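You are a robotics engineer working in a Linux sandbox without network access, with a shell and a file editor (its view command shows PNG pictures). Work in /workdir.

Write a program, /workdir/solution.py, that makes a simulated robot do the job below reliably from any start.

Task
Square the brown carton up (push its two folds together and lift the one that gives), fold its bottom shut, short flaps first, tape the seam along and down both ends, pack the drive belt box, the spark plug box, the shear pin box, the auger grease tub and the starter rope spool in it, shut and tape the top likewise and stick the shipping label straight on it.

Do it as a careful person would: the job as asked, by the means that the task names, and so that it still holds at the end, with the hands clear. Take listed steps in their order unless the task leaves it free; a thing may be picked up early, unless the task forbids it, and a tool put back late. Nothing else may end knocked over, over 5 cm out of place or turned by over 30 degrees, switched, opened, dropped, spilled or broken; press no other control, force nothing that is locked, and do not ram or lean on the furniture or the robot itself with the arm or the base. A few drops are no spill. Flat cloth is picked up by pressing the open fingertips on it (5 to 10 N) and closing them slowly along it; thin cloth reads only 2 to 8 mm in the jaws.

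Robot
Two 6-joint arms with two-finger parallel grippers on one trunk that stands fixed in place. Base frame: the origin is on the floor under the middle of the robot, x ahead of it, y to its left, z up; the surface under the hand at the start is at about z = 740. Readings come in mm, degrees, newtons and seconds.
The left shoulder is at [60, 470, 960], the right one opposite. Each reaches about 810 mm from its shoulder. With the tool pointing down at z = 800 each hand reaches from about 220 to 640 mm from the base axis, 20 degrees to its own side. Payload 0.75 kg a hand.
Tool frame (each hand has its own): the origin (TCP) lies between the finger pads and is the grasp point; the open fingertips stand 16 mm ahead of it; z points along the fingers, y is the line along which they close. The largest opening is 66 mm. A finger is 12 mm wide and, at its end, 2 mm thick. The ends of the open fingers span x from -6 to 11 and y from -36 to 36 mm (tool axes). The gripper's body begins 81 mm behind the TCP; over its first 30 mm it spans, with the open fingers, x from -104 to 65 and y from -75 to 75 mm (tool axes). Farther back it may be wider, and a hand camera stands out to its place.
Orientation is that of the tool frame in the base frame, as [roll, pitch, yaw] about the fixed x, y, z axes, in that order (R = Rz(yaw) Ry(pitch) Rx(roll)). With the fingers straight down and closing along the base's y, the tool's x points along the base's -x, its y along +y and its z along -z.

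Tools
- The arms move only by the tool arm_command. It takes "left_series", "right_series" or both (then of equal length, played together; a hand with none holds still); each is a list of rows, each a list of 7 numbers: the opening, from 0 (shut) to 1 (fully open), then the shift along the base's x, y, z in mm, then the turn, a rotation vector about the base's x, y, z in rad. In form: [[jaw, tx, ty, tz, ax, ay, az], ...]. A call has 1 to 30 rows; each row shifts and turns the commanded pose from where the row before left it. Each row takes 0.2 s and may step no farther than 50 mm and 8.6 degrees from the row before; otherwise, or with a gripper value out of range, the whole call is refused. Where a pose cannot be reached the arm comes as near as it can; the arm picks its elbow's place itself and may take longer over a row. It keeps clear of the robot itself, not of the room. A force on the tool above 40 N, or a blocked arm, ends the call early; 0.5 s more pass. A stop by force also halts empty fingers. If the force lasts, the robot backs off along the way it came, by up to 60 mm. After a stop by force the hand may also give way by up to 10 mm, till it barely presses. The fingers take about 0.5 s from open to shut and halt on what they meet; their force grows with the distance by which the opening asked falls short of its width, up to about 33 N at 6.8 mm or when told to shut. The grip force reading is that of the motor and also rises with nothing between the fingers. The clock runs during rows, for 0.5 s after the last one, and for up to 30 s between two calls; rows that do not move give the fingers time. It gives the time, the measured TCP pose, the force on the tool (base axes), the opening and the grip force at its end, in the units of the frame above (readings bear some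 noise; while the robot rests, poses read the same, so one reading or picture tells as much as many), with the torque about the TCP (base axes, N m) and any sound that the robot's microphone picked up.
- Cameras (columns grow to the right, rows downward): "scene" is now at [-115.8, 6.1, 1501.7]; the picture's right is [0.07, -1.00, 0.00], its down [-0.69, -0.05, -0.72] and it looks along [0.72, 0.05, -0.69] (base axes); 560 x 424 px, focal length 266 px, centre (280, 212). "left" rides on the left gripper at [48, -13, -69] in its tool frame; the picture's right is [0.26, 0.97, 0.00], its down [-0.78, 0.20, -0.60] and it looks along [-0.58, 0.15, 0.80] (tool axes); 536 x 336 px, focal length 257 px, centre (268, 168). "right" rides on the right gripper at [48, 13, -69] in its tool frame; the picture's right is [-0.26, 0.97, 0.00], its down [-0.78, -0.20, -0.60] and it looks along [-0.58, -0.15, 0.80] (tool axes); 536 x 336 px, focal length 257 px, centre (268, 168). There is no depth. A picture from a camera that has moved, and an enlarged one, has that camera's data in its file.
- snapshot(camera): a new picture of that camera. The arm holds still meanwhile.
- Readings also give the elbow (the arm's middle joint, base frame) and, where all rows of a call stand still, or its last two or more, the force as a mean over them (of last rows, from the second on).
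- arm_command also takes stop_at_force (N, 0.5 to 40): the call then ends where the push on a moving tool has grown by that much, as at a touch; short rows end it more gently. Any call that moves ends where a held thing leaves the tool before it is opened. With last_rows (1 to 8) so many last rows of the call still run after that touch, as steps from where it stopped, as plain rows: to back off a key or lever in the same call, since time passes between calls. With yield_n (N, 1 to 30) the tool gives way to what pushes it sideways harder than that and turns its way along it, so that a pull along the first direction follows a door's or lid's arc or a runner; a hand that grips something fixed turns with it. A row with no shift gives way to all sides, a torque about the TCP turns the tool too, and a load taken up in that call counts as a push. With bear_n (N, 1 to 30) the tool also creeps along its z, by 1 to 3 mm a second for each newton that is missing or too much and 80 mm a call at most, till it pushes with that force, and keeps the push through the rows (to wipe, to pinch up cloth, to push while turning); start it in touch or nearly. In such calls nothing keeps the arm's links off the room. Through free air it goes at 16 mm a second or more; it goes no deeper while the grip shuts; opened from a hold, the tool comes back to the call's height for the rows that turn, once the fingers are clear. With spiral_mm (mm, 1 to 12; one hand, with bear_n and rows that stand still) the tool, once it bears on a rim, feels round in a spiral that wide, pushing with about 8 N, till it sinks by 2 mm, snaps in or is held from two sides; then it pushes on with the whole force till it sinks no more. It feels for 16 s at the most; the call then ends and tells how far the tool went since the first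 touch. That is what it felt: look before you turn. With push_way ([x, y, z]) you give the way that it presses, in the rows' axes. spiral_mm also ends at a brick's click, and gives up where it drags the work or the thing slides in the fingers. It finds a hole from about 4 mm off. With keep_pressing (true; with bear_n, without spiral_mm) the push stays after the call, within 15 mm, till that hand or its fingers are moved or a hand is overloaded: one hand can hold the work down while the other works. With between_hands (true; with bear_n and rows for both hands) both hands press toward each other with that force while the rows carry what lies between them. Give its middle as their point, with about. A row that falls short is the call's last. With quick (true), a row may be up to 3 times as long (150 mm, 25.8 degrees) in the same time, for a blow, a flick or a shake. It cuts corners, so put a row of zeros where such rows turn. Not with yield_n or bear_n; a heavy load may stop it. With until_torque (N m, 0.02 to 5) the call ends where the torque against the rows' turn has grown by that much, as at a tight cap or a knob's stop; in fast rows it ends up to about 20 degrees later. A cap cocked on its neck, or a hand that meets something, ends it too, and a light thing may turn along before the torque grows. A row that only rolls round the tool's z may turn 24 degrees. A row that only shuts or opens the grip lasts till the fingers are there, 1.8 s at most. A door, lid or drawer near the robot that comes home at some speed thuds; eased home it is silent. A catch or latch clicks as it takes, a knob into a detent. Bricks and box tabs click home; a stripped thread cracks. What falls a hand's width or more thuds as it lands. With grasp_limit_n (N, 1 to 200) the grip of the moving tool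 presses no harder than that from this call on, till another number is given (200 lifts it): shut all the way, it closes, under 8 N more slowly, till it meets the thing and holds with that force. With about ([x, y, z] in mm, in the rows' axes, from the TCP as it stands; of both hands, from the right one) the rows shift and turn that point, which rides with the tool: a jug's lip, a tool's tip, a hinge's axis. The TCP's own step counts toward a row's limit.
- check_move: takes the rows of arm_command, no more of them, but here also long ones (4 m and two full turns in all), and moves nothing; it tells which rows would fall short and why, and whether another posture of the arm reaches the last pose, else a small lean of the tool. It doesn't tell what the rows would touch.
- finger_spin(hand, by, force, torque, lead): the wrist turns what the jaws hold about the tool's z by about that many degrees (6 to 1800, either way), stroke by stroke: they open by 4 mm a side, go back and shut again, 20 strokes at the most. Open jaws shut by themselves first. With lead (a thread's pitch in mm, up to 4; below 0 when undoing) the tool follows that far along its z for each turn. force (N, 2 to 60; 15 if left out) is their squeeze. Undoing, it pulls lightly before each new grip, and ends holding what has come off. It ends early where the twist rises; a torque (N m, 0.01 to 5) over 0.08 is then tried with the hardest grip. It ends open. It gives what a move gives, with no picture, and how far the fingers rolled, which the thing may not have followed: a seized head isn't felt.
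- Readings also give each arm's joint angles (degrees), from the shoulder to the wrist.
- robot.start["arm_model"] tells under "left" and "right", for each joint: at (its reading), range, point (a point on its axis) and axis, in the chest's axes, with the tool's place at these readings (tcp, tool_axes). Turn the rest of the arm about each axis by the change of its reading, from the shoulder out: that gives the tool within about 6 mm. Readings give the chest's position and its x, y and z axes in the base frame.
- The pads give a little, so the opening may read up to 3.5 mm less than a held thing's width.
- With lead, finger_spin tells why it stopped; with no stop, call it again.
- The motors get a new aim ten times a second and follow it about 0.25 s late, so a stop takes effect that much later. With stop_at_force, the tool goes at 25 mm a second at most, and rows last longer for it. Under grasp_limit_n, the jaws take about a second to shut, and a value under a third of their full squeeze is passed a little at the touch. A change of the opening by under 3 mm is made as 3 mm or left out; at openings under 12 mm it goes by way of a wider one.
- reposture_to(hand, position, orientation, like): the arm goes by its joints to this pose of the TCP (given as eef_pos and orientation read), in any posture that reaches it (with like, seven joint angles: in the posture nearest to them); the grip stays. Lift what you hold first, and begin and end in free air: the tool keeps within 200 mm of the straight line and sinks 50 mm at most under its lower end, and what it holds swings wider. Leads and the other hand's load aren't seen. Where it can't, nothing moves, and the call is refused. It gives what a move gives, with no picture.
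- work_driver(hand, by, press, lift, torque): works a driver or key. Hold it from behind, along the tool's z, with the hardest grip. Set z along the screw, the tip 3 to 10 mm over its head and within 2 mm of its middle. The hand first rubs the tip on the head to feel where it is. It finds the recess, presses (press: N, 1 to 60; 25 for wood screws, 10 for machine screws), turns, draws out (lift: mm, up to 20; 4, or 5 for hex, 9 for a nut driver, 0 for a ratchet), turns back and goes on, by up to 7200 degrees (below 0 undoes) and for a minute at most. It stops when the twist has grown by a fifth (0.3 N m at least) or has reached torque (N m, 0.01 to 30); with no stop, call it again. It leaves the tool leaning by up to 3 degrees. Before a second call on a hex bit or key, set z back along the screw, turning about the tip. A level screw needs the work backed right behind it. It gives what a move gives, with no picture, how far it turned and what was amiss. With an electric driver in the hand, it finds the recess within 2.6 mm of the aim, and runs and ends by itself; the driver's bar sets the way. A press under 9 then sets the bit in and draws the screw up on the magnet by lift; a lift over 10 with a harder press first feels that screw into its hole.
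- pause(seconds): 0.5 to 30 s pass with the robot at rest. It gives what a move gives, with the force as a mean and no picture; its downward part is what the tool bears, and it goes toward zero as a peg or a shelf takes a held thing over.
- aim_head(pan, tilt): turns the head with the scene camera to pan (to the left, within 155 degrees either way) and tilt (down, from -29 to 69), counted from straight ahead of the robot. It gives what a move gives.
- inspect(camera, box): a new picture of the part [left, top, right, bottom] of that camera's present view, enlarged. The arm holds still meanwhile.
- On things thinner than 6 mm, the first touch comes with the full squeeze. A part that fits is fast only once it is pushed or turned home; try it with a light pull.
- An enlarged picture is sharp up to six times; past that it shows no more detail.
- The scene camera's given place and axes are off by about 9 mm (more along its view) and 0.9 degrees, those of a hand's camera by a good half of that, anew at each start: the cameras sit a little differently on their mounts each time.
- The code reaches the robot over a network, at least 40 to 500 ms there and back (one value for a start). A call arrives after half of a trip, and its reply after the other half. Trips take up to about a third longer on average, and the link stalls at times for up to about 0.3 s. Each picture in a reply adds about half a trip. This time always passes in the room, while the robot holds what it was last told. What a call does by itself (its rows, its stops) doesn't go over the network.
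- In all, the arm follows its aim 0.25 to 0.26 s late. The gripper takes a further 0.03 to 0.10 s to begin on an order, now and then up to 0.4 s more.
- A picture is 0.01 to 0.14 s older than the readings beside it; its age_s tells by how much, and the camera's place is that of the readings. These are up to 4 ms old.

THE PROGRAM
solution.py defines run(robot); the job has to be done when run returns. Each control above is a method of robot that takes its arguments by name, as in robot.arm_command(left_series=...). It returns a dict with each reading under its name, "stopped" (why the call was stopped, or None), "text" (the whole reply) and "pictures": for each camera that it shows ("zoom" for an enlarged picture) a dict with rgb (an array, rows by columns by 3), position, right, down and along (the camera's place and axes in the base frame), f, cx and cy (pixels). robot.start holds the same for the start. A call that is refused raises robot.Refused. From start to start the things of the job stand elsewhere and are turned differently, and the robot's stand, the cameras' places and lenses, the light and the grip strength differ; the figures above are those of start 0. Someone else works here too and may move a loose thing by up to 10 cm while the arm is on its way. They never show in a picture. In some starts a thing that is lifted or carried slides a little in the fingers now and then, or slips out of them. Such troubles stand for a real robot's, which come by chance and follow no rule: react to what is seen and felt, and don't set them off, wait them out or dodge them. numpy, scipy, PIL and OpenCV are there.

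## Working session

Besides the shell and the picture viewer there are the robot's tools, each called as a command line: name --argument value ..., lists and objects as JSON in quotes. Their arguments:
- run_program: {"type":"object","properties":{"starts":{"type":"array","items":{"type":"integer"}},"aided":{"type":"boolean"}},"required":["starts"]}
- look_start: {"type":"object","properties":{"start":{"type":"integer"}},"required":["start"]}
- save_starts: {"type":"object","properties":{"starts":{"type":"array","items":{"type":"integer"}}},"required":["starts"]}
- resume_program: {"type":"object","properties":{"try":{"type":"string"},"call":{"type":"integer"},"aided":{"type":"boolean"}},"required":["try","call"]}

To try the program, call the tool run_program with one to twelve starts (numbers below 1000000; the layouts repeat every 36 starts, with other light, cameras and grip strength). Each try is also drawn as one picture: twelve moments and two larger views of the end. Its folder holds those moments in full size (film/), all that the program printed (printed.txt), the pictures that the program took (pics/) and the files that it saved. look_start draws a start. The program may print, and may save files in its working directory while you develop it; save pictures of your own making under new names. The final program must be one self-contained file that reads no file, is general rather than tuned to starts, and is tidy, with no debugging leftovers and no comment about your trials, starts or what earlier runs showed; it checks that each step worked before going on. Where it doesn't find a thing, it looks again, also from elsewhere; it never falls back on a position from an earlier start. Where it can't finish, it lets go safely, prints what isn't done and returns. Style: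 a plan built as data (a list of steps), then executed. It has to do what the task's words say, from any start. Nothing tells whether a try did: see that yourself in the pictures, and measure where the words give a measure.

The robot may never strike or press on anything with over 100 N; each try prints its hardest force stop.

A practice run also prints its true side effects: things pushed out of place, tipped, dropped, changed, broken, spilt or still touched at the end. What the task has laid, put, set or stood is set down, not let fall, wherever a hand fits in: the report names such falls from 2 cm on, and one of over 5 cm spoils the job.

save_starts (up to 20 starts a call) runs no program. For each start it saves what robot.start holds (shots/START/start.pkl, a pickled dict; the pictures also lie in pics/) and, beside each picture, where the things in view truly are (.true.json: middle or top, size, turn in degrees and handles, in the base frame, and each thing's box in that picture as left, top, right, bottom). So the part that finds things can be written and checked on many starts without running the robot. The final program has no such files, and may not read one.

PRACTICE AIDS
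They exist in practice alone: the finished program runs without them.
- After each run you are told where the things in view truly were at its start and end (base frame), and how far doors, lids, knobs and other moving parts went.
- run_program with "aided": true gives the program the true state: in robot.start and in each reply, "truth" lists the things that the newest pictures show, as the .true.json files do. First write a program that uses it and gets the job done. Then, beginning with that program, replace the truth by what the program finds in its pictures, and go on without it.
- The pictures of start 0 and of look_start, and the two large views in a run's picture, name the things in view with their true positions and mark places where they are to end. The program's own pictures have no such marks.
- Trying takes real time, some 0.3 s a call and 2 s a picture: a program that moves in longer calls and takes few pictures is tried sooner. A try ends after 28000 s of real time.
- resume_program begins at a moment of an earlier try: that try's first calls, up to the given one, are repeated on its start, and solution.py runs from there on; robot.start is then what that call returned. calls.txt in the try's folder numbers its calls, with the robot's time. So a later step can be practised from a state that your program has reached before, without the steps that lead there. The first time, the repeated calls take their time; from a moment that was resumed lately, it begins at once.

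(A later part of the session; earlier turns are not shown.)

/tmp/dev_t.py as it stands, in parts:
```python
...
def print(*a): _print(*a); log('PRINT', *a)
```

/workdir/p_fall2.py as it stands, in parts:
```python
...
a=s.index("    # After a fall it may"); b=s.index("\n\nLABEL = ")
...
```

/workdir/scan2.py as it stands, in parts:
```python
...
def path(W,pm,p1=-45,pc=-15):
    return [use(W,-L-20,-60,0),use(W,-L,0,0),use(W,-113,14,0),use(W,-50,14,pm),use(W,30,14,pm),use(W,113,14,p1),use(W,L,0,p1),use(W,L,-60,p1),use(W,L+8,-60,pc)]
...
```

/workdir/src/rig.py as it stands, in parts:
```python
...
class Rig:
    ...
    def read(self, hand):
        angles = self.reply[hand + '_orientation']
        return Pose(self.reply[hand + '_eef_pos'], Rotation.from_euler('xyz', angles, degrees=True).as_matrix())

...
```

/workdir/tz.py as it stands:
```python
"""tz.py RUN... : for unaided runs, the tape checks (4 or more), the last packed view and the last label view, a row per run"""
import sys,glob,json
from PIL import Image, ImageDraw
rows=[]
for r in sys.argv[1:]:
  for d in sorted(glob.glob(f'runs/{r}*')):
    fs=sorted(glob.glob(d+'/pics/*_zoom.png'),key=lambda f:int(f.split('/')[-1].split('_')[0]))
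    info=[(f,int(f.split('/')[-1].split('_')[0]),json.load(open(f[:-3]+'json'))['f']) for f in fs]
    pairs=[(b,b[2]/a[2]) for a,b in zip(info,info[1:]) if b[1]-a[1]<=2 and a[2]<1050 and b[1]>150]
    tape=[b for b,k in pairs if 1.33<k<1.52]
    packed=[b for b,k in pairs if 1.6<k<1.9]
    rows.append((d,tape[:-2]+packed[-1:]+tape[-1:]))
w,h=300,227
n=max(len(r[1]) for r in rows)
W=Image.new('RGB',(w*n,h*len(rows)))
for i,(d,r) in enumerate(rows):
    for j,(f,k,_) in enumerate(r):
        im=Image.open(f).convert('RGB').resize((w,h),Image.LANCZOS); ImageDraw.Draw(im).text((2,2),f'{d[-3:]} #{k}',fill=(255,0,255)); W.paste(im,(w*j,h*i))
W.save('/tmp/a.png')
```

View /workdir/runs/108_start249/film.png

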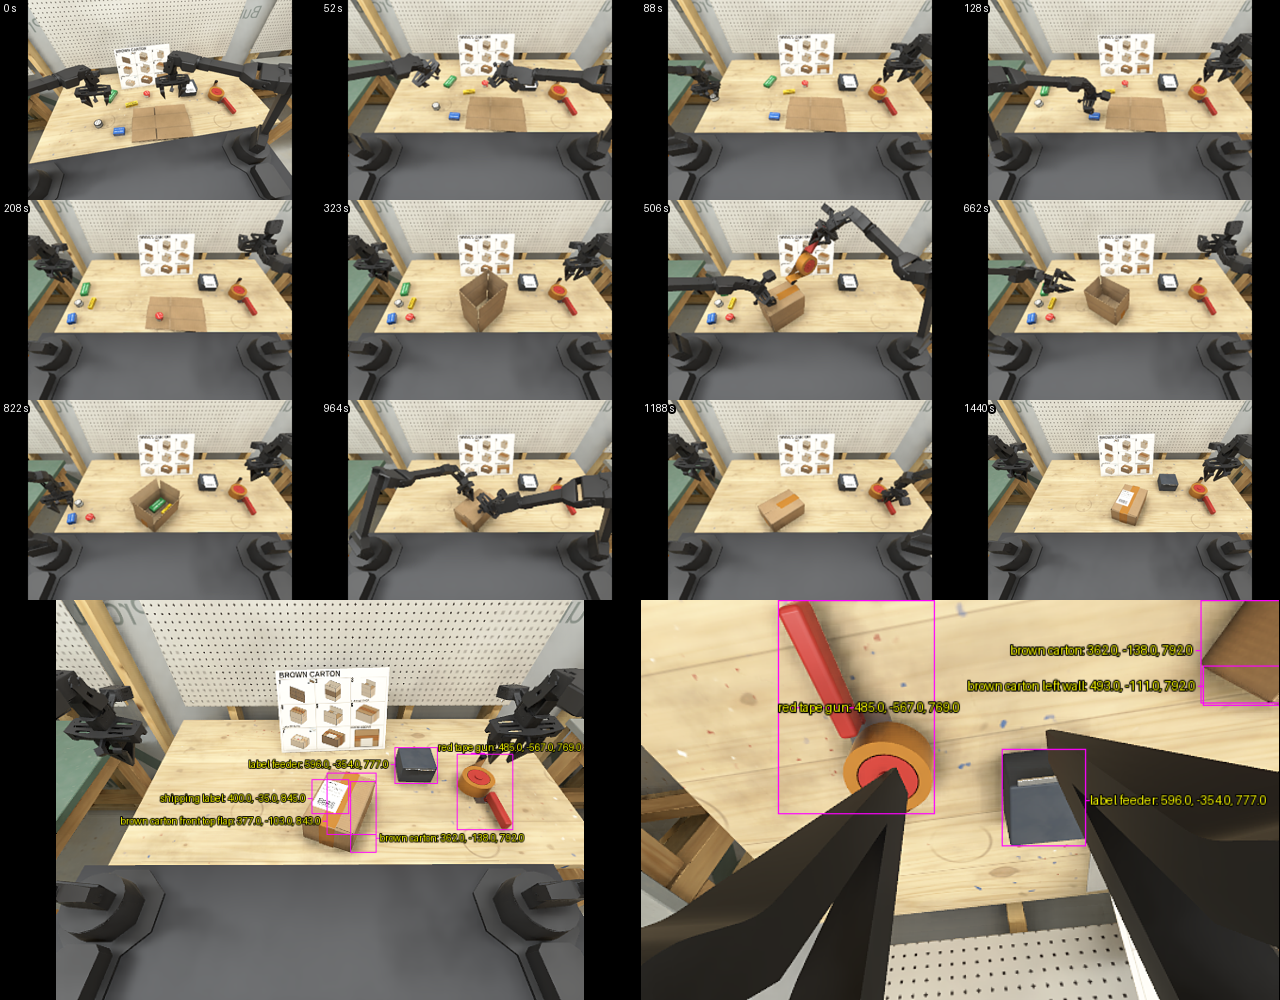

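```bash
cd /workdir && python3 tz.py 108 && python3 - <<'E'
import glob,os,time
for d in sorted(glob.glob('runs/10[0-8]*'))+sorted(glob.glob('runs/09[5-9]*')):
    fs=glob.glob(d+'/pics/*')+glob.glob(d+'/*.*')
    ts=[os.path.getmtime(f) for f in fs]
    n=len(open(d+'/calls.txt').read().splitlines()) if os.path.exists(d+'/calls.txt') else 0
    print(d,n,len(glob.glob(d+'/pics/*.png')),time.strftime('%H:%M',time.gmtime(min(ts))),time.strftime('%H:%M',time.gmtime(max(ts))))
E
```

```text
runs/100_start234 617 220 00:00 22:01
runs/100_start239 640 146 00:00 22:11
runs/100_start241 445 173 00:00 21:53
runs/100_start243 711 160 00:00 22:15
runs/101_start241 200 8 00:00 22:29
runs/102_start15 128 73 00:00 22:48
runs/102_start18 102 66 00:00 22:47
runs/102_start25 123 59 00:00 22:48
runs/102_start4 255 106 00:00 22:52
runs/103_start15 205 85 00:00 23:16
runs/103_start18 117 55 00:00 23:12
runs/103_start25 153 71 00:00 23:14
runs/103_start26 832 351 00:00 23:35
runs/104_start15 113 76 00:00 23:46
runs/104_start18 187 83 00:00 23:50
runs/104_start25 229 81 00:00 23:52
runs/104_start4 243 99 00:00 23:52
runs/105_start242 542 132 00:00 00:27
runs/105_start244 611 141 00:00 00:38
runs/105_start270 640 153 00:00 00:37
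runs/105_start277 845 205 00:00 00:49
runs/106_start245 655 145 00:00 01:42
runs/106_start247 651 144 00:00 01:41
runs/106_start248 590 138 00:00 01:34
runs/106_start278 652 153 00:00 01:39
runs/107_start10 225 76 00:00 01:58
runs/107_start25 224 72 00:00 01:56
runs/107_start28 220 76 00:00 01:57
runs/107_start32 242 76 00:00 01:57
runs/108_start249 785 183 00:00 02:54
runs/108_start250 692 156 00:00 02:47
runs/108_start251 670 154 00:00 02:49
runs/108_start284 646 152 00:00 02:49
runs/095_start110 620 152 00:00 18:41
runs/095_start115 691 168 00:00 18:44
runs/095_start116 612 151 00:00 18:45
runs/095_start118 652 164 00:00 18:46
runs/096_start121 690 164 00:00 19:44
runs/096_start122 657 145 00:00 19:35
runs/096_start123 719 165 00:00 19:40
runs/096_start124 604 145 00:00 19:34
runs/097_start126 227 123 00:00 20:04
runs/097_start127 651 149 00:00 20:34
runs/097_start128 631 145 00:00 20:32
runs/097_start129 635 147 00:00 20:34
runs/098_start162 560 272 00:00 21:04
runs/098_start167 158 60 00:00 20:47
runs/098_start169 129 54 00:00 20:46
runs/098_start170 165 64 00:00 20:48
runs/098_start171 186 66 00:00 20:47
runs/098_start172 133 58 00:00 20:46
runs/098_start173 143 57 00:00 20:46
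runs/098_start175 120 51 00:00 20:46
runs/098_start176 126 54 00:00 20:46
runs/098_start177 176 61 00:00 20:48
runs/098_start178 179 61 00:00 20:48
runs/098_start179 169 61 00:00 20:49
runs/099_start175 108 63 00:00 21:18
runs/099_start198 93 55 00:00 21:18
```

View /tmp/a.png

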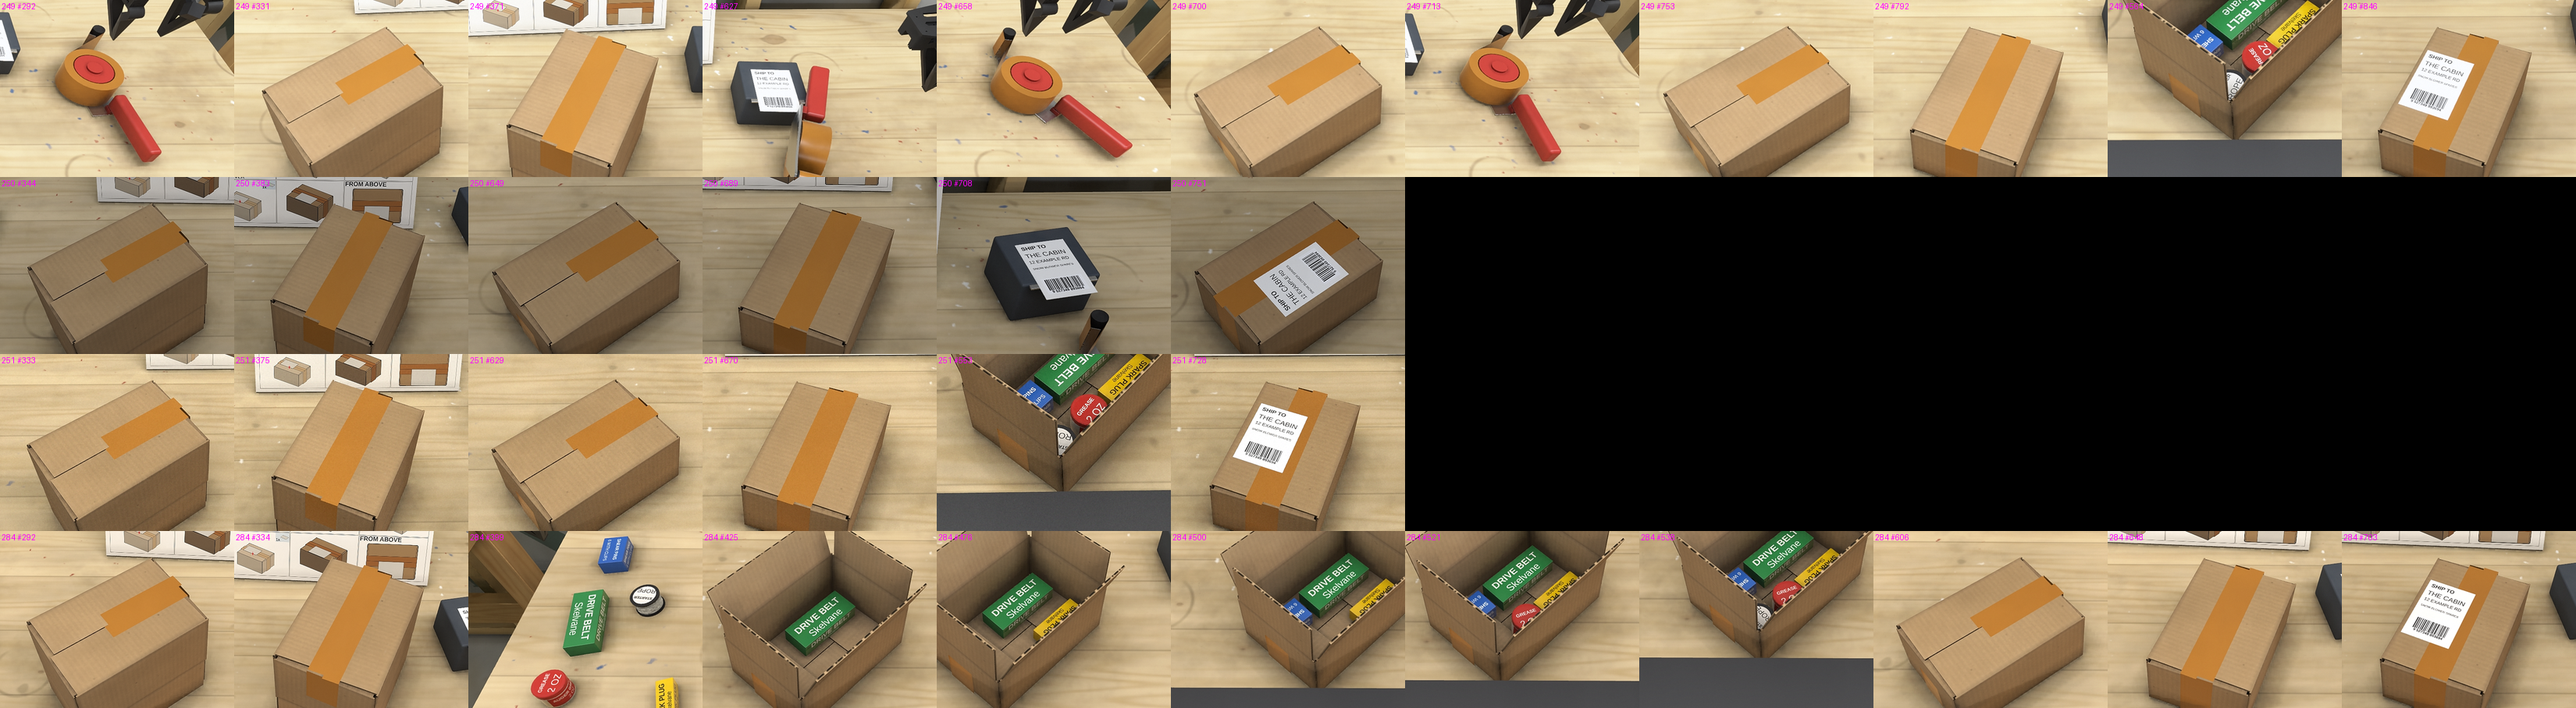

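run_program --starts '[300,305,311,316,326,333]'

```text
start 300: the program ran to its end; ended at 1327 s after 669 calls; force stops 0; side effects: none; picture: runs/109_start300/film.png
truly, at the start (base frame, mm): drive belt box middle [614.0, 325.0, 753.0], turned 156.0 degrees; brown carton inside top [532.0, -55.0, 818.0], turned 172.0 degrees; spark plug box middle [325.0, 185.0, 752.0], turned 154.0 degrees; shear pin box middle [417.0, 109.0, 754.0], turned -95.0 degrees; auger grease tub middle [420.0, 404.0, 758.0], turned 136.0 degrees; starter rope spool middle [387.0, 259.0, 755.0], turned 101.0 degrees; shipping label middle [565.0, -325.0, 815.0], turned -90.0 degrees; brown carton back wall middle [377.0, -80.0, 751.0], turned to 178.0 degrees (shut 90.0, open 0.0); brown carton back top flap middle [366.0, -168.0, 751.0], turned to 0.0 degrees (shut 90.0, open 0.0); brown carton back bottom flap middle [389.0, 8.0, 751.0], turned to 0.0 degrees (shut 90.0, open 0.0); brown carton front top flap middle [514.0, -188.0, 742.0], turned to 0.0 degrees (shut 90.0, open 0.0); brown carton left wall middle [561.0, -104.0, 748.0], turned to 2.0 degrees (shut 90.0, open 0.0); brown carton front bottom flap middle [538.0, -11.0, 742.0], turned to 0.0 degrees (shut 90.0, open 0.0); brown carton left top flap middle [550.0, -188.0, 748.0], turned to 0.0 degrees (shut 90.0, open 0.0); brown carton left bottom flap middle [572.0, -20.0, 748.0], turned to 0.0 degrees (shut 90.0, open 0.0); label feeder middle [591.0, -325.0, 777.0], turned -90.0 degrees
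truly, at the end (base frame, mm): brown carton middle [354.0, -139.0, 792.0], turned 156.0 degrees; starter rope spool middle [303.0, -70.0, 762.0], turned 113.0 degrees; shipping label middle [393.0, -40.0, 845.0], turned -115.0 degrees; red tape gun middle [428.0, -469.0, 769.0], turned 12.0 degrees; label feeder middle [591.0, -325.0, 777.0], turned -90.0 degrees; brown carton front top flap middle [370.0, -104.0, 843.0], turned to 90.1 degrees (shut 90.0, open 0.0); brown carton left top flap middle [450.0, -99.0, 839.0], turned to 90.0 degrees (shut 90.0, open 0.0); brown carton left wall middle [485.0, -113.0, 792.0], turned to 87.9 degrees (shut 90.0, open 0.0)
truly, parts that move: brown carton back wall turns from 90 (shut) to 0 (open) degrees: 178 at the start, 45 to 178 on the way, 92.1 at the end; brown carton back top flap turns from 90 (shut) to 0 (open) degrees: 0 at the start, -39 to 90.3 on the way, 90.3 at the end; brown carton back bottom flap turns from 90 (shut) to 0 (open) degrees: 0 at the start, -37.9 to 90.3 on the way, 90 at the end; brown carton front top flap turns from 90 (shut) to 0 (open) degrees: 0 at the start, -38.6 to 90.3 on the way, 90.1 at the end; brown carton left wall turns from 90 (shut) to 0 (open) degrees: 2 at the start, 2 to 135 on the way, 87.9 at the end; brown carton front bottom flap turns from 90 (shut) to 0 (open) degrees: 0 at the start, -43.2 to 90.4 on the way, 90 at the end; brown carton left top flap turns from 90 (shut) to 0 (open) degrees: 0 at the start, 0 to 147.3 on the way, 90 at the end; brown carton left bottom flap turns from 90 (shut) to 0 (open) degrees: 0 at the start, 0 to 154.5 on the way, 89.7 at the end
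Trouble as I make room for the carton: the jaws have missed the spark plug box.
The carton is packed, taped and labelled.

start 305: the program ran to its end; ended at 1246 s after 634 calls; force stops 0; side effects: none; picture: runs/109_start305/film.png
truly, at the start (base frame, mm): brown carton middle [366.0, -19.0, 742.0], turned -83.0 degrees; drive belt box middle [622.0, 79.0, 753.0], turned -84.0 degrees; brown carton inside top [322.0, -25.0, 818.0], turned -83.0 degrees; spark plug box middle [289.0, 264.0, 752.0], turned -65.0 degrees; shear pin box middle [369.0, 203.0, 754.0], turned -173.0 degrees; auger grease tub middle [590.0, 252.0, 758.0], turned 149.0 degrees; starter rope spool middle [393.0, 343.0, 755.0], turned -142.0 degrees; shipping label middle [653.0, -327.0, 815.0], turned -82.0 degrees; brown carton back wall middle [386.0, -167.0, 751.0], turned to 178.0 degrees (shut 90.0, open 0.0); brown carton left wall middle [362.0, 16.0, 748.0], turned to 2.0 degrees (shut 90.0, open 0.0); brown carton front bottom flap middle [278.0, -30.0, 742.0], turned to 0.0 degrees (shut 90.0, open 0.0); brown carton back bottom flap middle [298.0, -179.0, 751.0], turned to 0.0 degrees (shut 90.0, open 0.0); brown carton left bottom flap middle [278.0, 5.0, 748.0], turned to 0.0 degrees (shut 90.0, open 0.0); brown carton front top flap middle [454.0, -7.0, 742.0], turned to 0.0 degrees (shut 90.0, open 0.0); brown carton back top flap middle [474.0, -156.0, 751.0], turned to 0.0 degrees (shut 90.0, open 0.0); brown carton left top flap middle [446.0, 27.0, 748.0], turned to 0.0 degrees (shut 90.0, open 0.0)
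truly, at the end (base frame, mm): brown carton middle [299.0, -34.0, 792.0], turned 127.0 degrees; starter rope spool middle [288.0, 55.0, 762.0], turned -174.0 degrees; shipping label middle [335.0, -3.0, 845.0], turned 37.0 degrees; red tape gun middle [441.0, -366.0, 769.0], turned 0.0 degrees; brown carton right top flap middle [316.0, 74.0, 839.0], turned to 89.9 degrees (shut 90.0, open 0.0); label feeder middle [679.0, -323.0, 777.0], turned -82.0 degrees; brown carton right wall middle [292.0, 104.0, 792.0], turned to 87.9 degrees (shut 90.0, open 0.0)
truly, parts that move: brown carton back wall turns from 90 (shut) to 0 (open) degrees: 178 at the start, 45 to 178 on the way, 92.1 at the end; brown carton left wall turns from 90 (shut) to 0 (open) degrees: 2 at the start, 2 to 135 on the way, 87.9 at the end; brown carton front bottom flap turns from 90 (shut) to 0 (open) degrees: 0 at the start, -41.6 to 90.4 on the way, 90 at the end; brown carton back bottom flap turns from 90 (shut) to 0 (open) degrees: 0 at the start, -38.6 to 90.5 on the way, 90 at the end; brown carton left bottom flap turns from 90 (shut) to 0 (open) degrees: 0 at the start, 0 to 151.2 on the way, 89.7 at the end; brown carton front top flap turns from 90 (shut) to 0 (open) degrees: 0 at the start, -38.9 to 90.3 on the way, 90.2 at the end; brown carton back top flap turns from 90 (shut) to 0 (open) degrees: 0 at the start, -42.9 to 90.3 on the way, 90.2 at the end; brown carton left top flap turns from 90 (shut) to 0 (open) degrees: 0 at the start, 0 to 149.2 on the way, 89.9 at the end
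The carton is packed, taped and labelled.

start 311: the program ran to its end; ended at 1463 s after 638 calls; force stops 0; side effects: none; picture: runs/109_start311/film.png
truly, at the start (base frame, mm): drive belt box middle [260.0, 209.0, 753.0], turned -97.0 degrees; brown carton inside top [246.0, -48.0, 818.0], turned -74.0 degrees; spark plug box middle [400.0, 164.0, 752.0], turned -137.0 degrees; shear pin box middle [538.0, 170.0, 754.0], turned -107.0 degrees; auger grease tub middle [591.0, 7.0, 758.0], turned -153.0 degrees; starter rope spool middle [445.0, 373.0, 755.0], turned -148.0 degrees; shipping label middle [508.0, -326.0, 815.0], turned -126.0 degrees; brown carton left top flap middle [361.0, 21.0, 748.0], turned to 0.0 degrees (shut 90.0, open 0.0); brown carton left wall middle [279.0, -2.0, 748.0], turned to 2.0 degrees (shut 90.0, open 0.0); brown carton front top flap middle [374.0, -11.0, 742.0], turned to 0.0 degrees (shut 90.0, open 0.0); brown carton left bottom flap middle [197.0, -25.0, 748.0], turned to 0.0 degrees (shut 90.0, open 0.0); brown carton front bottom flap middle [203.0, -60.0, 742.0], turned to 0.0 degrees (shut 90.0, open 0.0); brown carton back wall middle [330.0, -180.0, 751.0], turned to 178.0 degrees (shut 90.0, open 0.0); brown carton back bottom flap middle [244.0, -204.0, 751.0], turned to 0.0 degrees (shut 90.0, open 0.0); brown carton back top flap middle [415.0, -155.0, 751.0], turned to 0.0 degrees (shut 90.0, open 0.0)
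truly, at the end (base frame, mm): brown carton middle [354.0, -142.0, 792.0], turned 157.0 degrees; starter rope spool middle [300.0, -70.0, 762.0], turned -151.0 degrees; shipping label middle [388.0, -40.0, 845.0], turned -113.0 degrees; red tape gun middle [397.0, -526.0, 769.0], turned 5.0 degrees; label feeder middle [529.0, -342.0, 777.0], turned -126.0 degrees; brown carton front top flap middle [369.0, -107.0, 843.0], turned to 90.1 degrees (shut 90.0, open 0.0); brown carton left top flap middle [449.0, -101.0, 839.0], turned to 90.0 degrees (shut 90.0, open 0.0); brown carton left wall middle [485.0, -114.0, 792.0], turned to 87.9 degrees (shut 90.0, open 0.0)
truly, parts that move: brown carton left top flap turns from 90 (shut) to 0 (open) degrees: 0 at the start, 0 to 149.1 on the way, 90 at the end; brown carton left wall turns from 90 (shut) to 0 (open) degrees: 2 at the start, 2 to 135 on the way, 87.9 at the end; brown carton front top flap turns from 90 (shut) to 0 (open) degrees: 0 at the start, -37.9 to 90.3 on the way, 90.1 at the end; brown carton left bottom flap turns from 90 (shut) to 0 (open) degrees: 0 at the start, 0 to 150.6 on the way, 89.7 at the end; brown carton front bottom flap turns from 90 (shut) to 0 (open) degrees: 0 at the start, -41.4 to 90.3 on the way, 90 at the end; brown carton back wall turns from 90 (shut) to 0 (open) degrees: 178 at the start, 45 to 178 on the way, 92.1 at the end; brown carton back bottom flap turns from 90 (shut) to 0 (open) degrees: 0 at the start, -37.5 to 90.4 on the way, 90 at the end; brown carton back top flap turns from 90 (shut) to 0 (open) degrees: 0 at the start, -40.7 to 90.3 on the way, 90.3 at the end
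Trouble as I make room for the carton: the spark plug box has slipped out.
The carton is packed, taped and labelled.

start 316: the program ran to its end; ended at 1206 s after 635 calls; force stops 0; side effects: none; picture: runs/109_start316/film.png
truly, at the start (base frame, mm): brown carton middle [442.0, 9.0, 742.0], turned -81.0 degrees; drive belt box middle [613.0, 302.0, 753.0], turned 86.0 degrees; brown carton inside top [398.0, 2.0, 818.0], turned -81.0 degrees; spark plug box middle [356.0, 289.0, 752.0], turned -67.0 degrees; shear pin box middle [232.0, 370.0, 754.0], turned -44.0 degrees; auger grease tub middle [458.0, 248.0, 758.0], turned 145.0 degrees; starter rope spool middle [435.0, 365.0, 755.0], turned 161.0 degrees; shipping label middle [474.0, -314.0, 815.0], turned -86.0 degrees; brown carton front bottom flap middle [354.0, -5.0, 742.0], turned to 0.0 degrees (shut 90.0, open 0.0); brown carton left bottom flap middle [353.0, 31.0, 748.0], turned to 0.0 degrees (shut 90.0, open 0.0); brown carton back bottom flap middle [377.0, -153.0, 751.0], turned to 0.0 degrees (shut 90.0, open 0.0); brown carton left wall middle [437.0, 43.0, 748.0], turned to 2.0 degrees (shut 90.0, open 0.0); brown carton back wall middle [464.0, -140.0, 751.0], turned to 178.0 degrees (shut 90.0, open 0.0); brown carton left top flap middle [521.0, 56.0, 748.0], turned to 0.0 degrees (shut 90.0, open 0.0); brown carton front top flap middle [530.0, 22.0, 742.0], turned to 0.0 degrees (shut 90.0, open 0.0); brown carton back top flap middle [552.0, -126.0, 751.0], turned to 0.0 degrees (shut 90.0, open 0.0)
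truly, at the end (base frame, mm): brown carton middle [357.0, -141.0, 792.0], turned 156.0 degrees; starter rope spool middle [307.0, -72.0, 762.0], turned 156.0 degrees; shipping label middle [396.0, -40.0, 845.0], turned -114.0 degrees; red tape gun middle [473.0, -467.0, 769.0], turned 11.0 degrees; label feeder middle [500.0, -312.0, 777.0], turned -86.0 degrees; brown carton front top flap middle [373.0, -106.0, 843.0], turned to 90.1 degrees (shut 90.0, open 0.0); brown carton left top flap middle [453.0, -101.0, 839.0], turned to 90.0 degrees (shut 90.0, open 0.0); brown carton left wall middle [489.0, -116.0, 792.0], turned to 87.9 degrees (shut 90.0, open 0.0); brown carton right top flap middle [320.0, -39.0, 839.0], turned to 90.0 degrees (shut 90.0, open 0.0)
truly, parts that move: brown carton front bottom flap turns from 90 (shut) to 0 (open) degrees: 0 at the start, -41.2 to 90.4 on the way, 90 at the end; brown carton left bottom flap turns from 90 (shut) to 0 (open) degrees: 0 at the start, 0 to 151.5 on the way, 89.7 at the end; brown carton back bottom flap turns from 90 (shut) to 0 (open) degrees: 0 at the start, -37.2 to 90.4 on the way, 90 at the end; brown carton left wall turns from 90 (shut) to 0 (open) degrees: 2 at the start, 2 to 135 on the way, 87.9 at the end; brown carton back wall turns from 90 (shut) to 0 (open) degrees: 178 at the start, 45 to 178 on the way, 92.1 at the end; brown carton left top flap turns from 90 (shut) to 0 (open) degrees: 0 at the start, -0.3 to 149.1 on the way, 90 at the end; brown carton front top flap turns from 90 (shut) to 0 (open) degrees: 0 at the start, -37.5 to 90.3 on the way, 90.1 at the end; brown carton back top flap turns from 90 (shut) to 0 (open) degrees: 0 at the start, -39 to 90.3 on the way, 90.3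 at the end
Trouble as I tape the top from one end: the tape has not taken all along.
The carton is packed, taped and labelled.

start 326: the program ran to its end; ended at 1160 s after 610 calls; force stops 0; side effects: none; picture: runs/109_start326/film.png
truly, at the start (base frame, mm): drive belt box middle [479.0, 335.0, 753.0], turned 58.0 degrees; brown carton inside top [239.0, 84.0, 818.0], turned -89.0 degrees; spark plug box middle [261.0, 391.0, 752.0], turned 124.0 degrees; shear pin box middle [370.0, 271.0, 754.0], turned 32.0 degrees; auger grease tub middle [611.0, 334.0, 758.0], turned -3.0 degrees; starter rope spool middle [494.0, 72.0, 755.0], turned -51.0 degrees; shipping label middle [514.0, -250.0, 815.0], turned -78.0 degrees; red tape gun middle [498.0, -438.0, 769.0], turned 16.0 degrees; brown carton left top flap middle [368.0, 122.0, 748.0], turned to 0.0 degrees (shut 90.0, open 0.0); brown carton left wall middle [283.0, 120.0, 748.0], turned to 2.0 degrees (shut 90.0, open 0.0); brown carton front top flap middle [373.0, 87.0, 742.0], turned to 0.0 degrees (shut 90.0, open 0.0); brown carton left bottom flap middle [199.0, 119.0, 748.0], turned to 0.0 degrees (shut 90.0, open 0.0); label feeder middle [539.0, -245.0, 777.0], turned -78.0 degrees
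truly, at the end (base frame, mm): brown carton middle [357.0, -143.0, 792.0], turned 155.0 degrees; starter rope spool middle [306.0, -70.0, 762.0], turned -159.0 degrees; shipping label middle [394.0, -43.0, 845.0], turned -115.0 degrees; red tape gun middle [501.0, -443.0, 769.0], turned 13.0 degrees; label feeder middle [539.0, -245.0, 777.0], turned -78.0 degrees; brown carton front top flap middle [373.0, -109.0, 843.0], turned to 90.1 degrees (shut 90.0, open 0.0); brown carton left top flap middle [453.0, -104.0, 839.0], turned to 90.0 degrees (shut 90.0, open 0.0); brown carton left wall middle [488.0, -119.0, 792.0], turned to 87.9 degrees (shut 90.0, open 0.0)
truly, parts that move: brown carton left top flap turns from 90 (shut) to 0 (open) degrees: 0 at the start, 0 to 149 on the way, 90 at the end; brown carton left wall turns from 90 (shut) to 0 (open) degrees: 2 at the start, 2 to 135 on the way, 87.9 at the end; brown carton front top flap turns from 90 (shut) to 0 (open) degrees: 0 at the start, -37.4 to 90.3 on the way, 90.1 at the end; brown carton left bottom flap turns from 90 (shut) to 0 (open) degrees: 0 at the start, 0 to 149.6 on the way, 89.7 at the end; brown carton back top flap turns from 90 (shut) to 0 (open) degrees: 0 at the start, -40.1 to 90.3 on the way, 90.3 at the end; brown carton back wall turns from 90 (shut) to 0 (open) degrees: 178 at the start, 45 to 178 on the way, 92.1 at the end; brown carton back bottom flap turns from 90 (shut) to 0 (open) degrees: 0 at the start, -38.6 to 90.4 on the way, 90 at the end; brown carton right top flap turns from 90 (shut) to 0 (open) degrees: -0 at the start, -0.1 to 143.7 on the way, 90 at the end
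Trouble as I make room for the carton: the starter rope spool seems to have been moved.
The carton is packed, taped and labelled.

start 333: the program ran to its end; ended at 1283 s after 585 calls; force stops 0; side effects: none; picture: runs/109_start333/film.png
truly, at the start (base frame, mm): brown carton middle [362.0, 107.0, 742.0], turned -109.0 degrees; drive belt box middle [449.0, 456.0, 753.0], turned 131.0 degrees; brown carton inside top [320.0, 122.0, 818.0], turned -109.0 degrees; spark plug box middle [406.0, 284.0, 752.0], turned -138.0 degrees; shear pin box middle [547.0, 233.0, 754.0], turned 103.0 degrees; auger grease tub middle [247.0, 317.0, 758.0], turned 63.0 degrees; starter rope spool middle [513.0, 335.0, 755.0], turned 124.0 degrees; shipping label middle [584.0, -224.0, 815.0], turned -113.0 degrees; brown carton back wall middle [313.0, -35.0, 751.0], turned to 178.0 degrees (shut 90.0, open 0.0); brown carton back bottom flap middle [229.0, -5.0, 751.0], turned to 0.0 degrees (shut 90.0, open 0.0); brown carton back top flap middle [396.0, -64.0, 751.0], turned to 0.0 degrees (shut 90.0, open 0.0); brown carton front bottom flap middle [278.0, 136.0, 742.0], turned to 0.0 degrees (shut 90.0, open 0.0); brown carton left wall middle [374.0, 140.0, 748.0], turned to 2.0 degrees (shut 90.0, open 0.0); brown carton left bottom flap middle [293.0, 168.0, 748.0], turned to 0.0 degrees (shut 90.0, open 0.0); brown carton front top flap middle [446.0, 78.0, 742.0], turned to 0.0 degrees (shut 90.0, open 0.0); brown carton left top flap middle [454.0, 112.0, 748.0], turned to 0.0 degrees (shut 90.0, open 0.0)
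truly, at the end (base frame, mm): brown carton middle [301.0, -28.0, 792.0], turned 128.0 degrees; starter rope spool middle [291.0, 58.0, 762.0], turned 83.0 degrees; shipping label middle [336.0, 4.0, 845.0], turned 38.0 degrees; red tape gun middle [441.0, -408.0, 769.0], turned -9.0 degrees; label feeder middle [608.0, -234.0, 777.0], turned -113.0 degrees; brown carton right top flap middle [316.0, 80.0, 839.0], turned to 89.9 degrees (shut 90.0, open 0.0); brown carton right wall middle [292.0, 109.0, 792.0], turned to 87.8 degrees (shut 90.0, open 0.0)
truly, parts that move: brown carton back wall turns from 90 (shut) to 0 (open) degrees: 178 at the start, 45 to 178 on the way, 92.2 at the end; brown carton back bottom flap turns from 90 (shut) to 0 (open) degrees: 0 at the start, -37.7 to 90.4 on the way, 90 at the end; brown carton back top flap turns from 90 (shut) to 0 (open) degrees: 0 at the start, -38.8 to 90.3 on the way, 90.2 at the end; brown carton front bottom flap turns from 90 (shut) to 0 (open) degrees: 0 at the start, -41.6 to 90.4 on the way, 90 at the end; brown carton left wall turns from 90 (shut) to 0 (open) degrees: 2 at the start, 2 to 135 on the way, 87.8 at the end; brown carton left bottom flap turns from 90 (shut) to 0 (open) degrees: 0 at the start, 0 to 151.4 on the way, 89.7 at the end; brown carton front top flap turns from 90 (shut) to 0 (open) degrees: 0 at the start, -36.5 to 90.3 on the way, 90.2 at the end; brown carton left top flap turns from 90 (shut) to 0 (open) degrees: 0 at the start, 0 to 149.2 on the way, 90 at the end
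The carton is packed, taped and labelled.
```

```bash
cd /workdir && cmp solution.py final_108.py && cmp solution.py runs/109_start333/solution.py && echo same && python3 tz.py 109 && python3 - <<'E'
from PIL import Image
im=Image.open('/tmp/a.png'); print(im.size)
if im.size[0]>2400:
    im=im.resize((2400,int(im.size[1]*2400/im.size[0])),Image.LANCZOS); im.save('/tmp/a.png')
E
```

```text
same
(3600, 1362)
```

View /tmp/a.png

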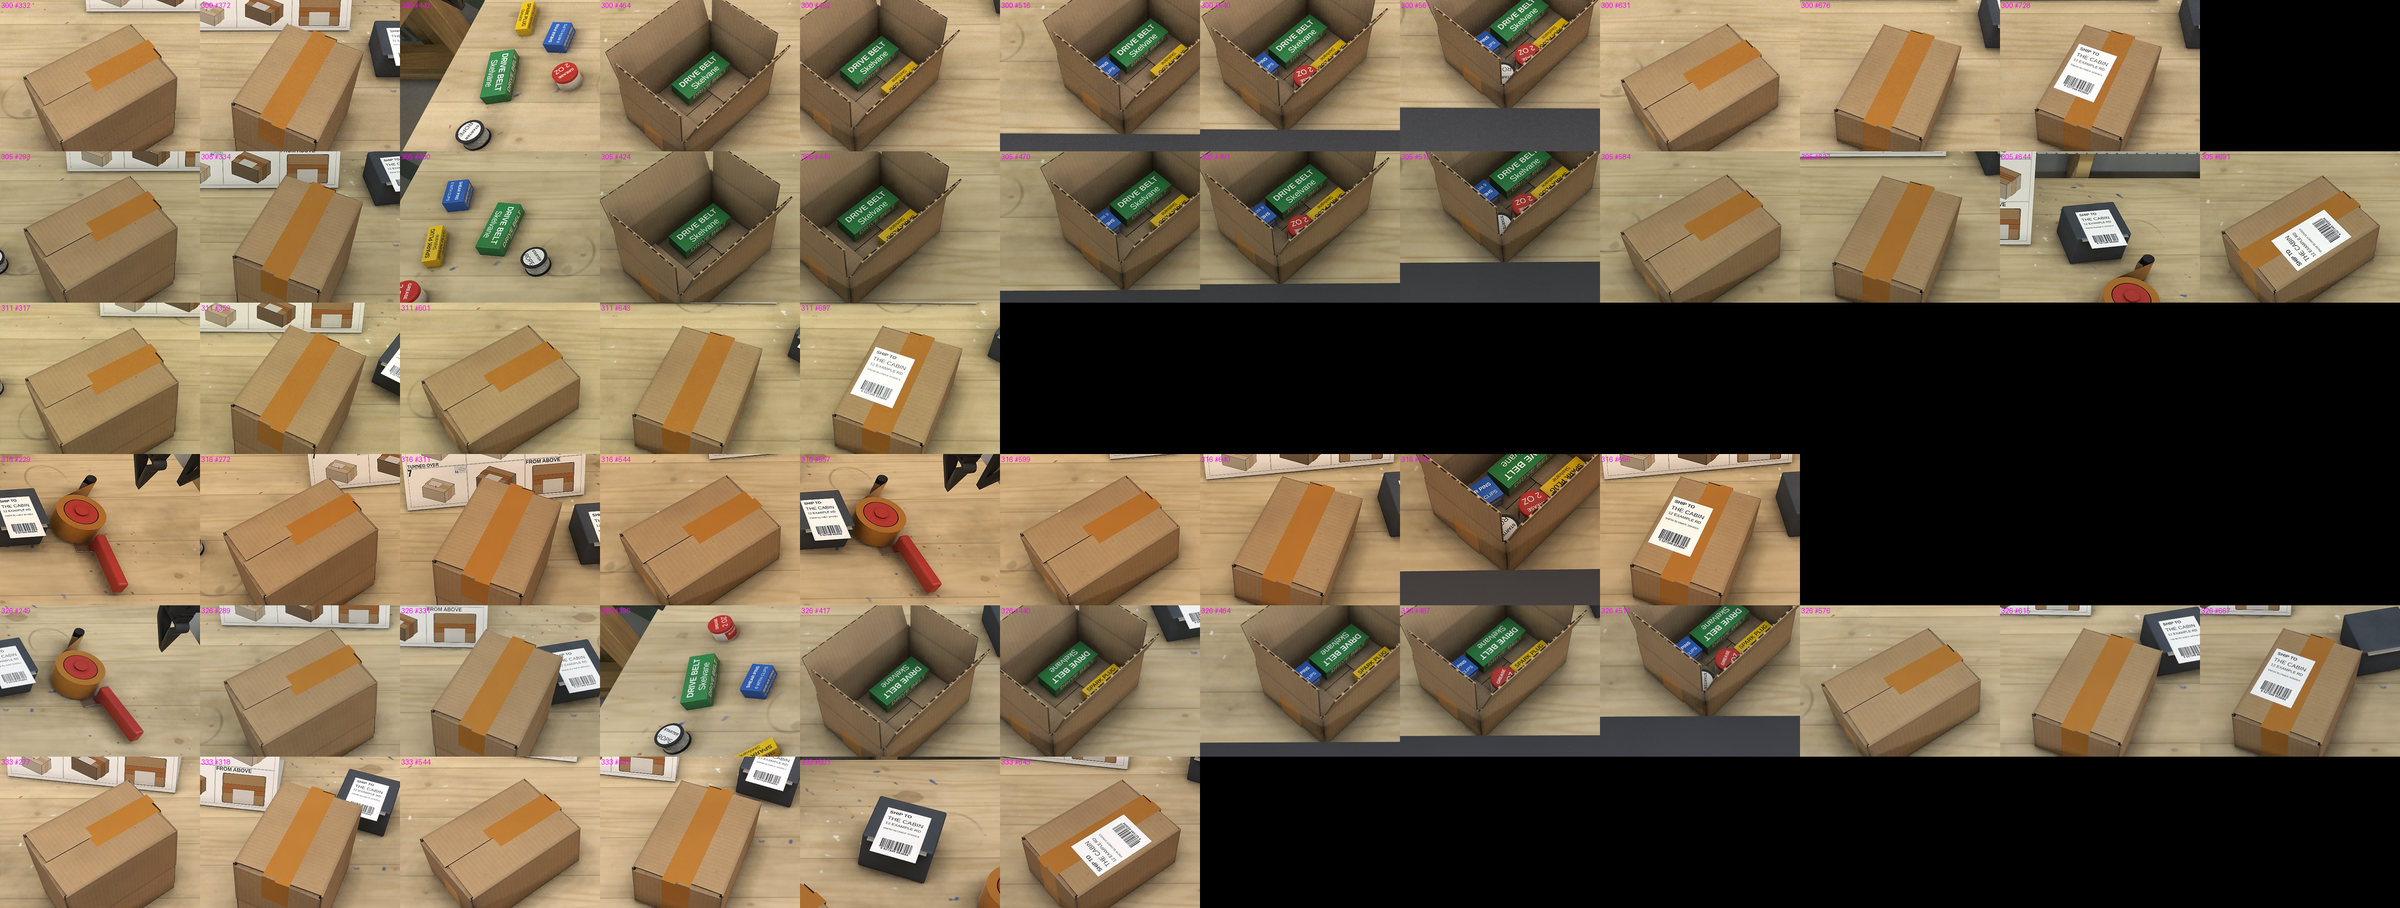

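```bash
cd /workdir && python3 - <<'E'
import glob
from PIL import Image, ImageDraw
import numpy as np, cv2
rows=[]
for d in ['runs/108_start250','runs/109_start311','runs/109_start333']:
    fs=sorted(glob.glob(d+'/pics/*_zoom.png'),key=lambda f:int(f.split('/')[-1].split('_')[0]))
    keep=[]
    for f in fs:
        h=cv2.cvtColor(np.array(Image.open(f).convert('RGB')),cv2.COLOR_RGB2HSV)
        g=((h[...,0]>50)&(h[...,0]<85)&(h[...,1]>130)&(h[...,2]>50)).mean()
        if g>0.01: keep.append(f)
    rows.append((d,keep[-3:]+[sorted(glob.glob(d+'/film/*.png'))[-1]]))
w,h=480,363
W=Image.new('RGB',(w*4,h*3))
for i,(d,r) in enumerate(rows):
    for j,f in enumerate(r):
        im=Image.open(f).convert('RGB').resize((w,h),Image.LANCZOS); ImageDraw.Draw(im).text((2,2),d[-3:]+' '+f.split('/')[-1],fill=(255,0,255)); W.paste(im,(w*j,h*i))
W.save('/tmp/b.png')
E
grep -n -i -E "open\(|pickle|truth|debug|TODO|\.save\(|imwrite|start [0-9]|earlier run|trial|import " solution.py; grep -n "print(" solution.py; sed -n 1,30p solution.py; tail -90 solution.py
```

```text
3:import itertools
4:from collections import namedtuple
5:from contextlib import suppress
6:from functools import cached_property
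8:import cv2
9:import numpy as np
10:from scipy.optimize import least_squares
11:from scipy.spatial.transform import Rotation
2499:        print(f'Trouble as I {title}: {trouble}.')
2522:            print('Not done:', '; '.join(step.title for step in PLAN[i:]))
2524:    print('The carton is packed, taped and labelled.')
"""Sets up a flat carton, tapes its bottom, packs it, tapes its top and labels it, with two arms."""

import itertools
from collections import namedtuple
from contextlib import suppress
from functools import cached_property

import cv2
import numpy as np
from scipy.optimize import least_squares
from scipy.spatial.transform import Rotation

X, Y, Z = np.eye(3)
HANDS = ('left', 'right')
OTHER = {'left': 'right', 'right': 'left'}
TABLE = 740.0
TIP = 16.0
OPENING = 66.0


class Stuck(Exception):
    """A step cannot be done or did not work."""


# ---------------------------------------------------------------- geometry

def vec(*v):
    return np.array(v, float)



# ---------------------------------------------------------------- the plan

Step = namedtuple('Step', 'title do is_done arguments tries relies_on', defaults=((), 3, ()))


def after(first, *steps):
    """A step, and others that rely on it: it is checked again whenever one of those runs into trouble."""
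    return [first, *(step._replace(relies_on=(first, *step.relies_on)) for step in steps)]


def slide(purpose, place, within):
    return Step(f'slide the carton into reach {purpose}', Job.slide_to, Job.is_at, (place, within), 5)


def spread(end):
    return Step(f'spread the long {end} flaps', Job.spread_long_flaps, Job.long_flaps_are_spread)


def shut(end):
    return [Step(f'fold the short {end} flaps down', Job.crease_short_flaps, Job.short_flaps_stay_down),
            Step(f'fold the long {end} flaps', Job.fold_long_flaps, Job.long_flaps_are_folded, tries=4)]


def tape(end):
    return after(Step('see that the tape gun lies ready', Job.right_gun, Job.gun_is_ready, tries=7),
                 *after(slide(f'to start taping its {end}', START_PLACE, 12),
                        Step('take the tape gun', Job.take_gun, Job.holds_gun, tries=4),
                        Step(f'tape the {end} from one end', Job.tape, Job.is_taped, ('start',), 5)),
                 *after(slide(f'to finish taping its {end}', FINISH_PLACE, 24),
                        Step(f'tape the {end} to the other end', Job.tape, Job.is_taped, ('finish',), 5)),
                 Step('put the tape gun back', Job.put_gun_back, Job.gun_is_back, tries=4))


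MAKE_ROOM = Step('make room for the carton', Job.put_a_good_aside, Job.goods_are_at_hand, tries=14)
PLAN = [Step('calibrate the arms and cameras', Job.calibrate, Job.is_calibrated),
        Step('look over the bench', Job.find_everything, Job.knows_the_bench),
        MAKE_ROOM,
        *after(Step('draw the flat carton into reach', Job.drag_flat_carton, Job.lies_to_hand, tries=6),
               Step('square the carton up', Job.square_up, Job.is_squared)),
        Step('stand it bottom up', Job.stand_up, Job.stands),
        *after(slide('to fold its bottom', FOLDING_PLACE, 16),
               Step('fold the short bottom flaps in', Job.fold_short_flaps_in, Job.short_flaps_are_in),
               spread('bottom'),
               *shut('bottom')),
        *tape('bottom'),
        Step('turn the carton over', Job.turn_over, Job.is_upright, relies_on=(slide('to turn it over', FINISH_PLACE, 24),)),
        *after(slide('to pack it', PACKING_PLACE, 14),
               spread('top'),
               *(Step(f'pack the {name}', Job.pack, Job.is_packed, (i,), 4, (MAKE_ROOM,))
                 for i, (name, *_) in enumerate(GOODS)),
               *shut('top')),
        *tape('top'),
        *after(Step('slide the carton into reach to label it', Job.slide_to, Job.can_be_labelled, (LABELLING_PLACE, 15), 5),
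               Step('take the label', Job.take_label, Job.holds_label)),
        Step('lay the label on the carton', Job.lay_label, Job.label_is_on),
        Step('press the label on', Job.press_label, Job.label_is_pressed)]


def attempt(title, action, *arguments):
    """Tells whether an action went through without trouble."""
    try:
        action(*arguments)
    except Stuck as trouble:
        print(f'Trouble as I {title}: {trouble}.')
        return False
    return True


def carry_out(job, step):
    """Tries a step until its check holds; tells whether it does."""
    for _ in range(step.tries):
        if step.is_done(job, *step.arguments):
            return True
        if not attempt(step.title, step.do, job, *step.arguments):
            attempt('draw back', job.recover)
            for earlier in step.relies_on:
                if not step.is_done(job, *step.arguments):
                    carry_out(job, earlier)
    return step.is_done(job, *step.arguments)


def run(robot):
    job = Job(robot)
    for i, step in enumerate(PLAN):
        if not carry_out(job, step):
            attempt('let go', job.let_go)
            print('Not done:', '; '.join(step.title for step in PLAN[i:]))
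            return
    print('The carton is packed, taped and labelled.')
```

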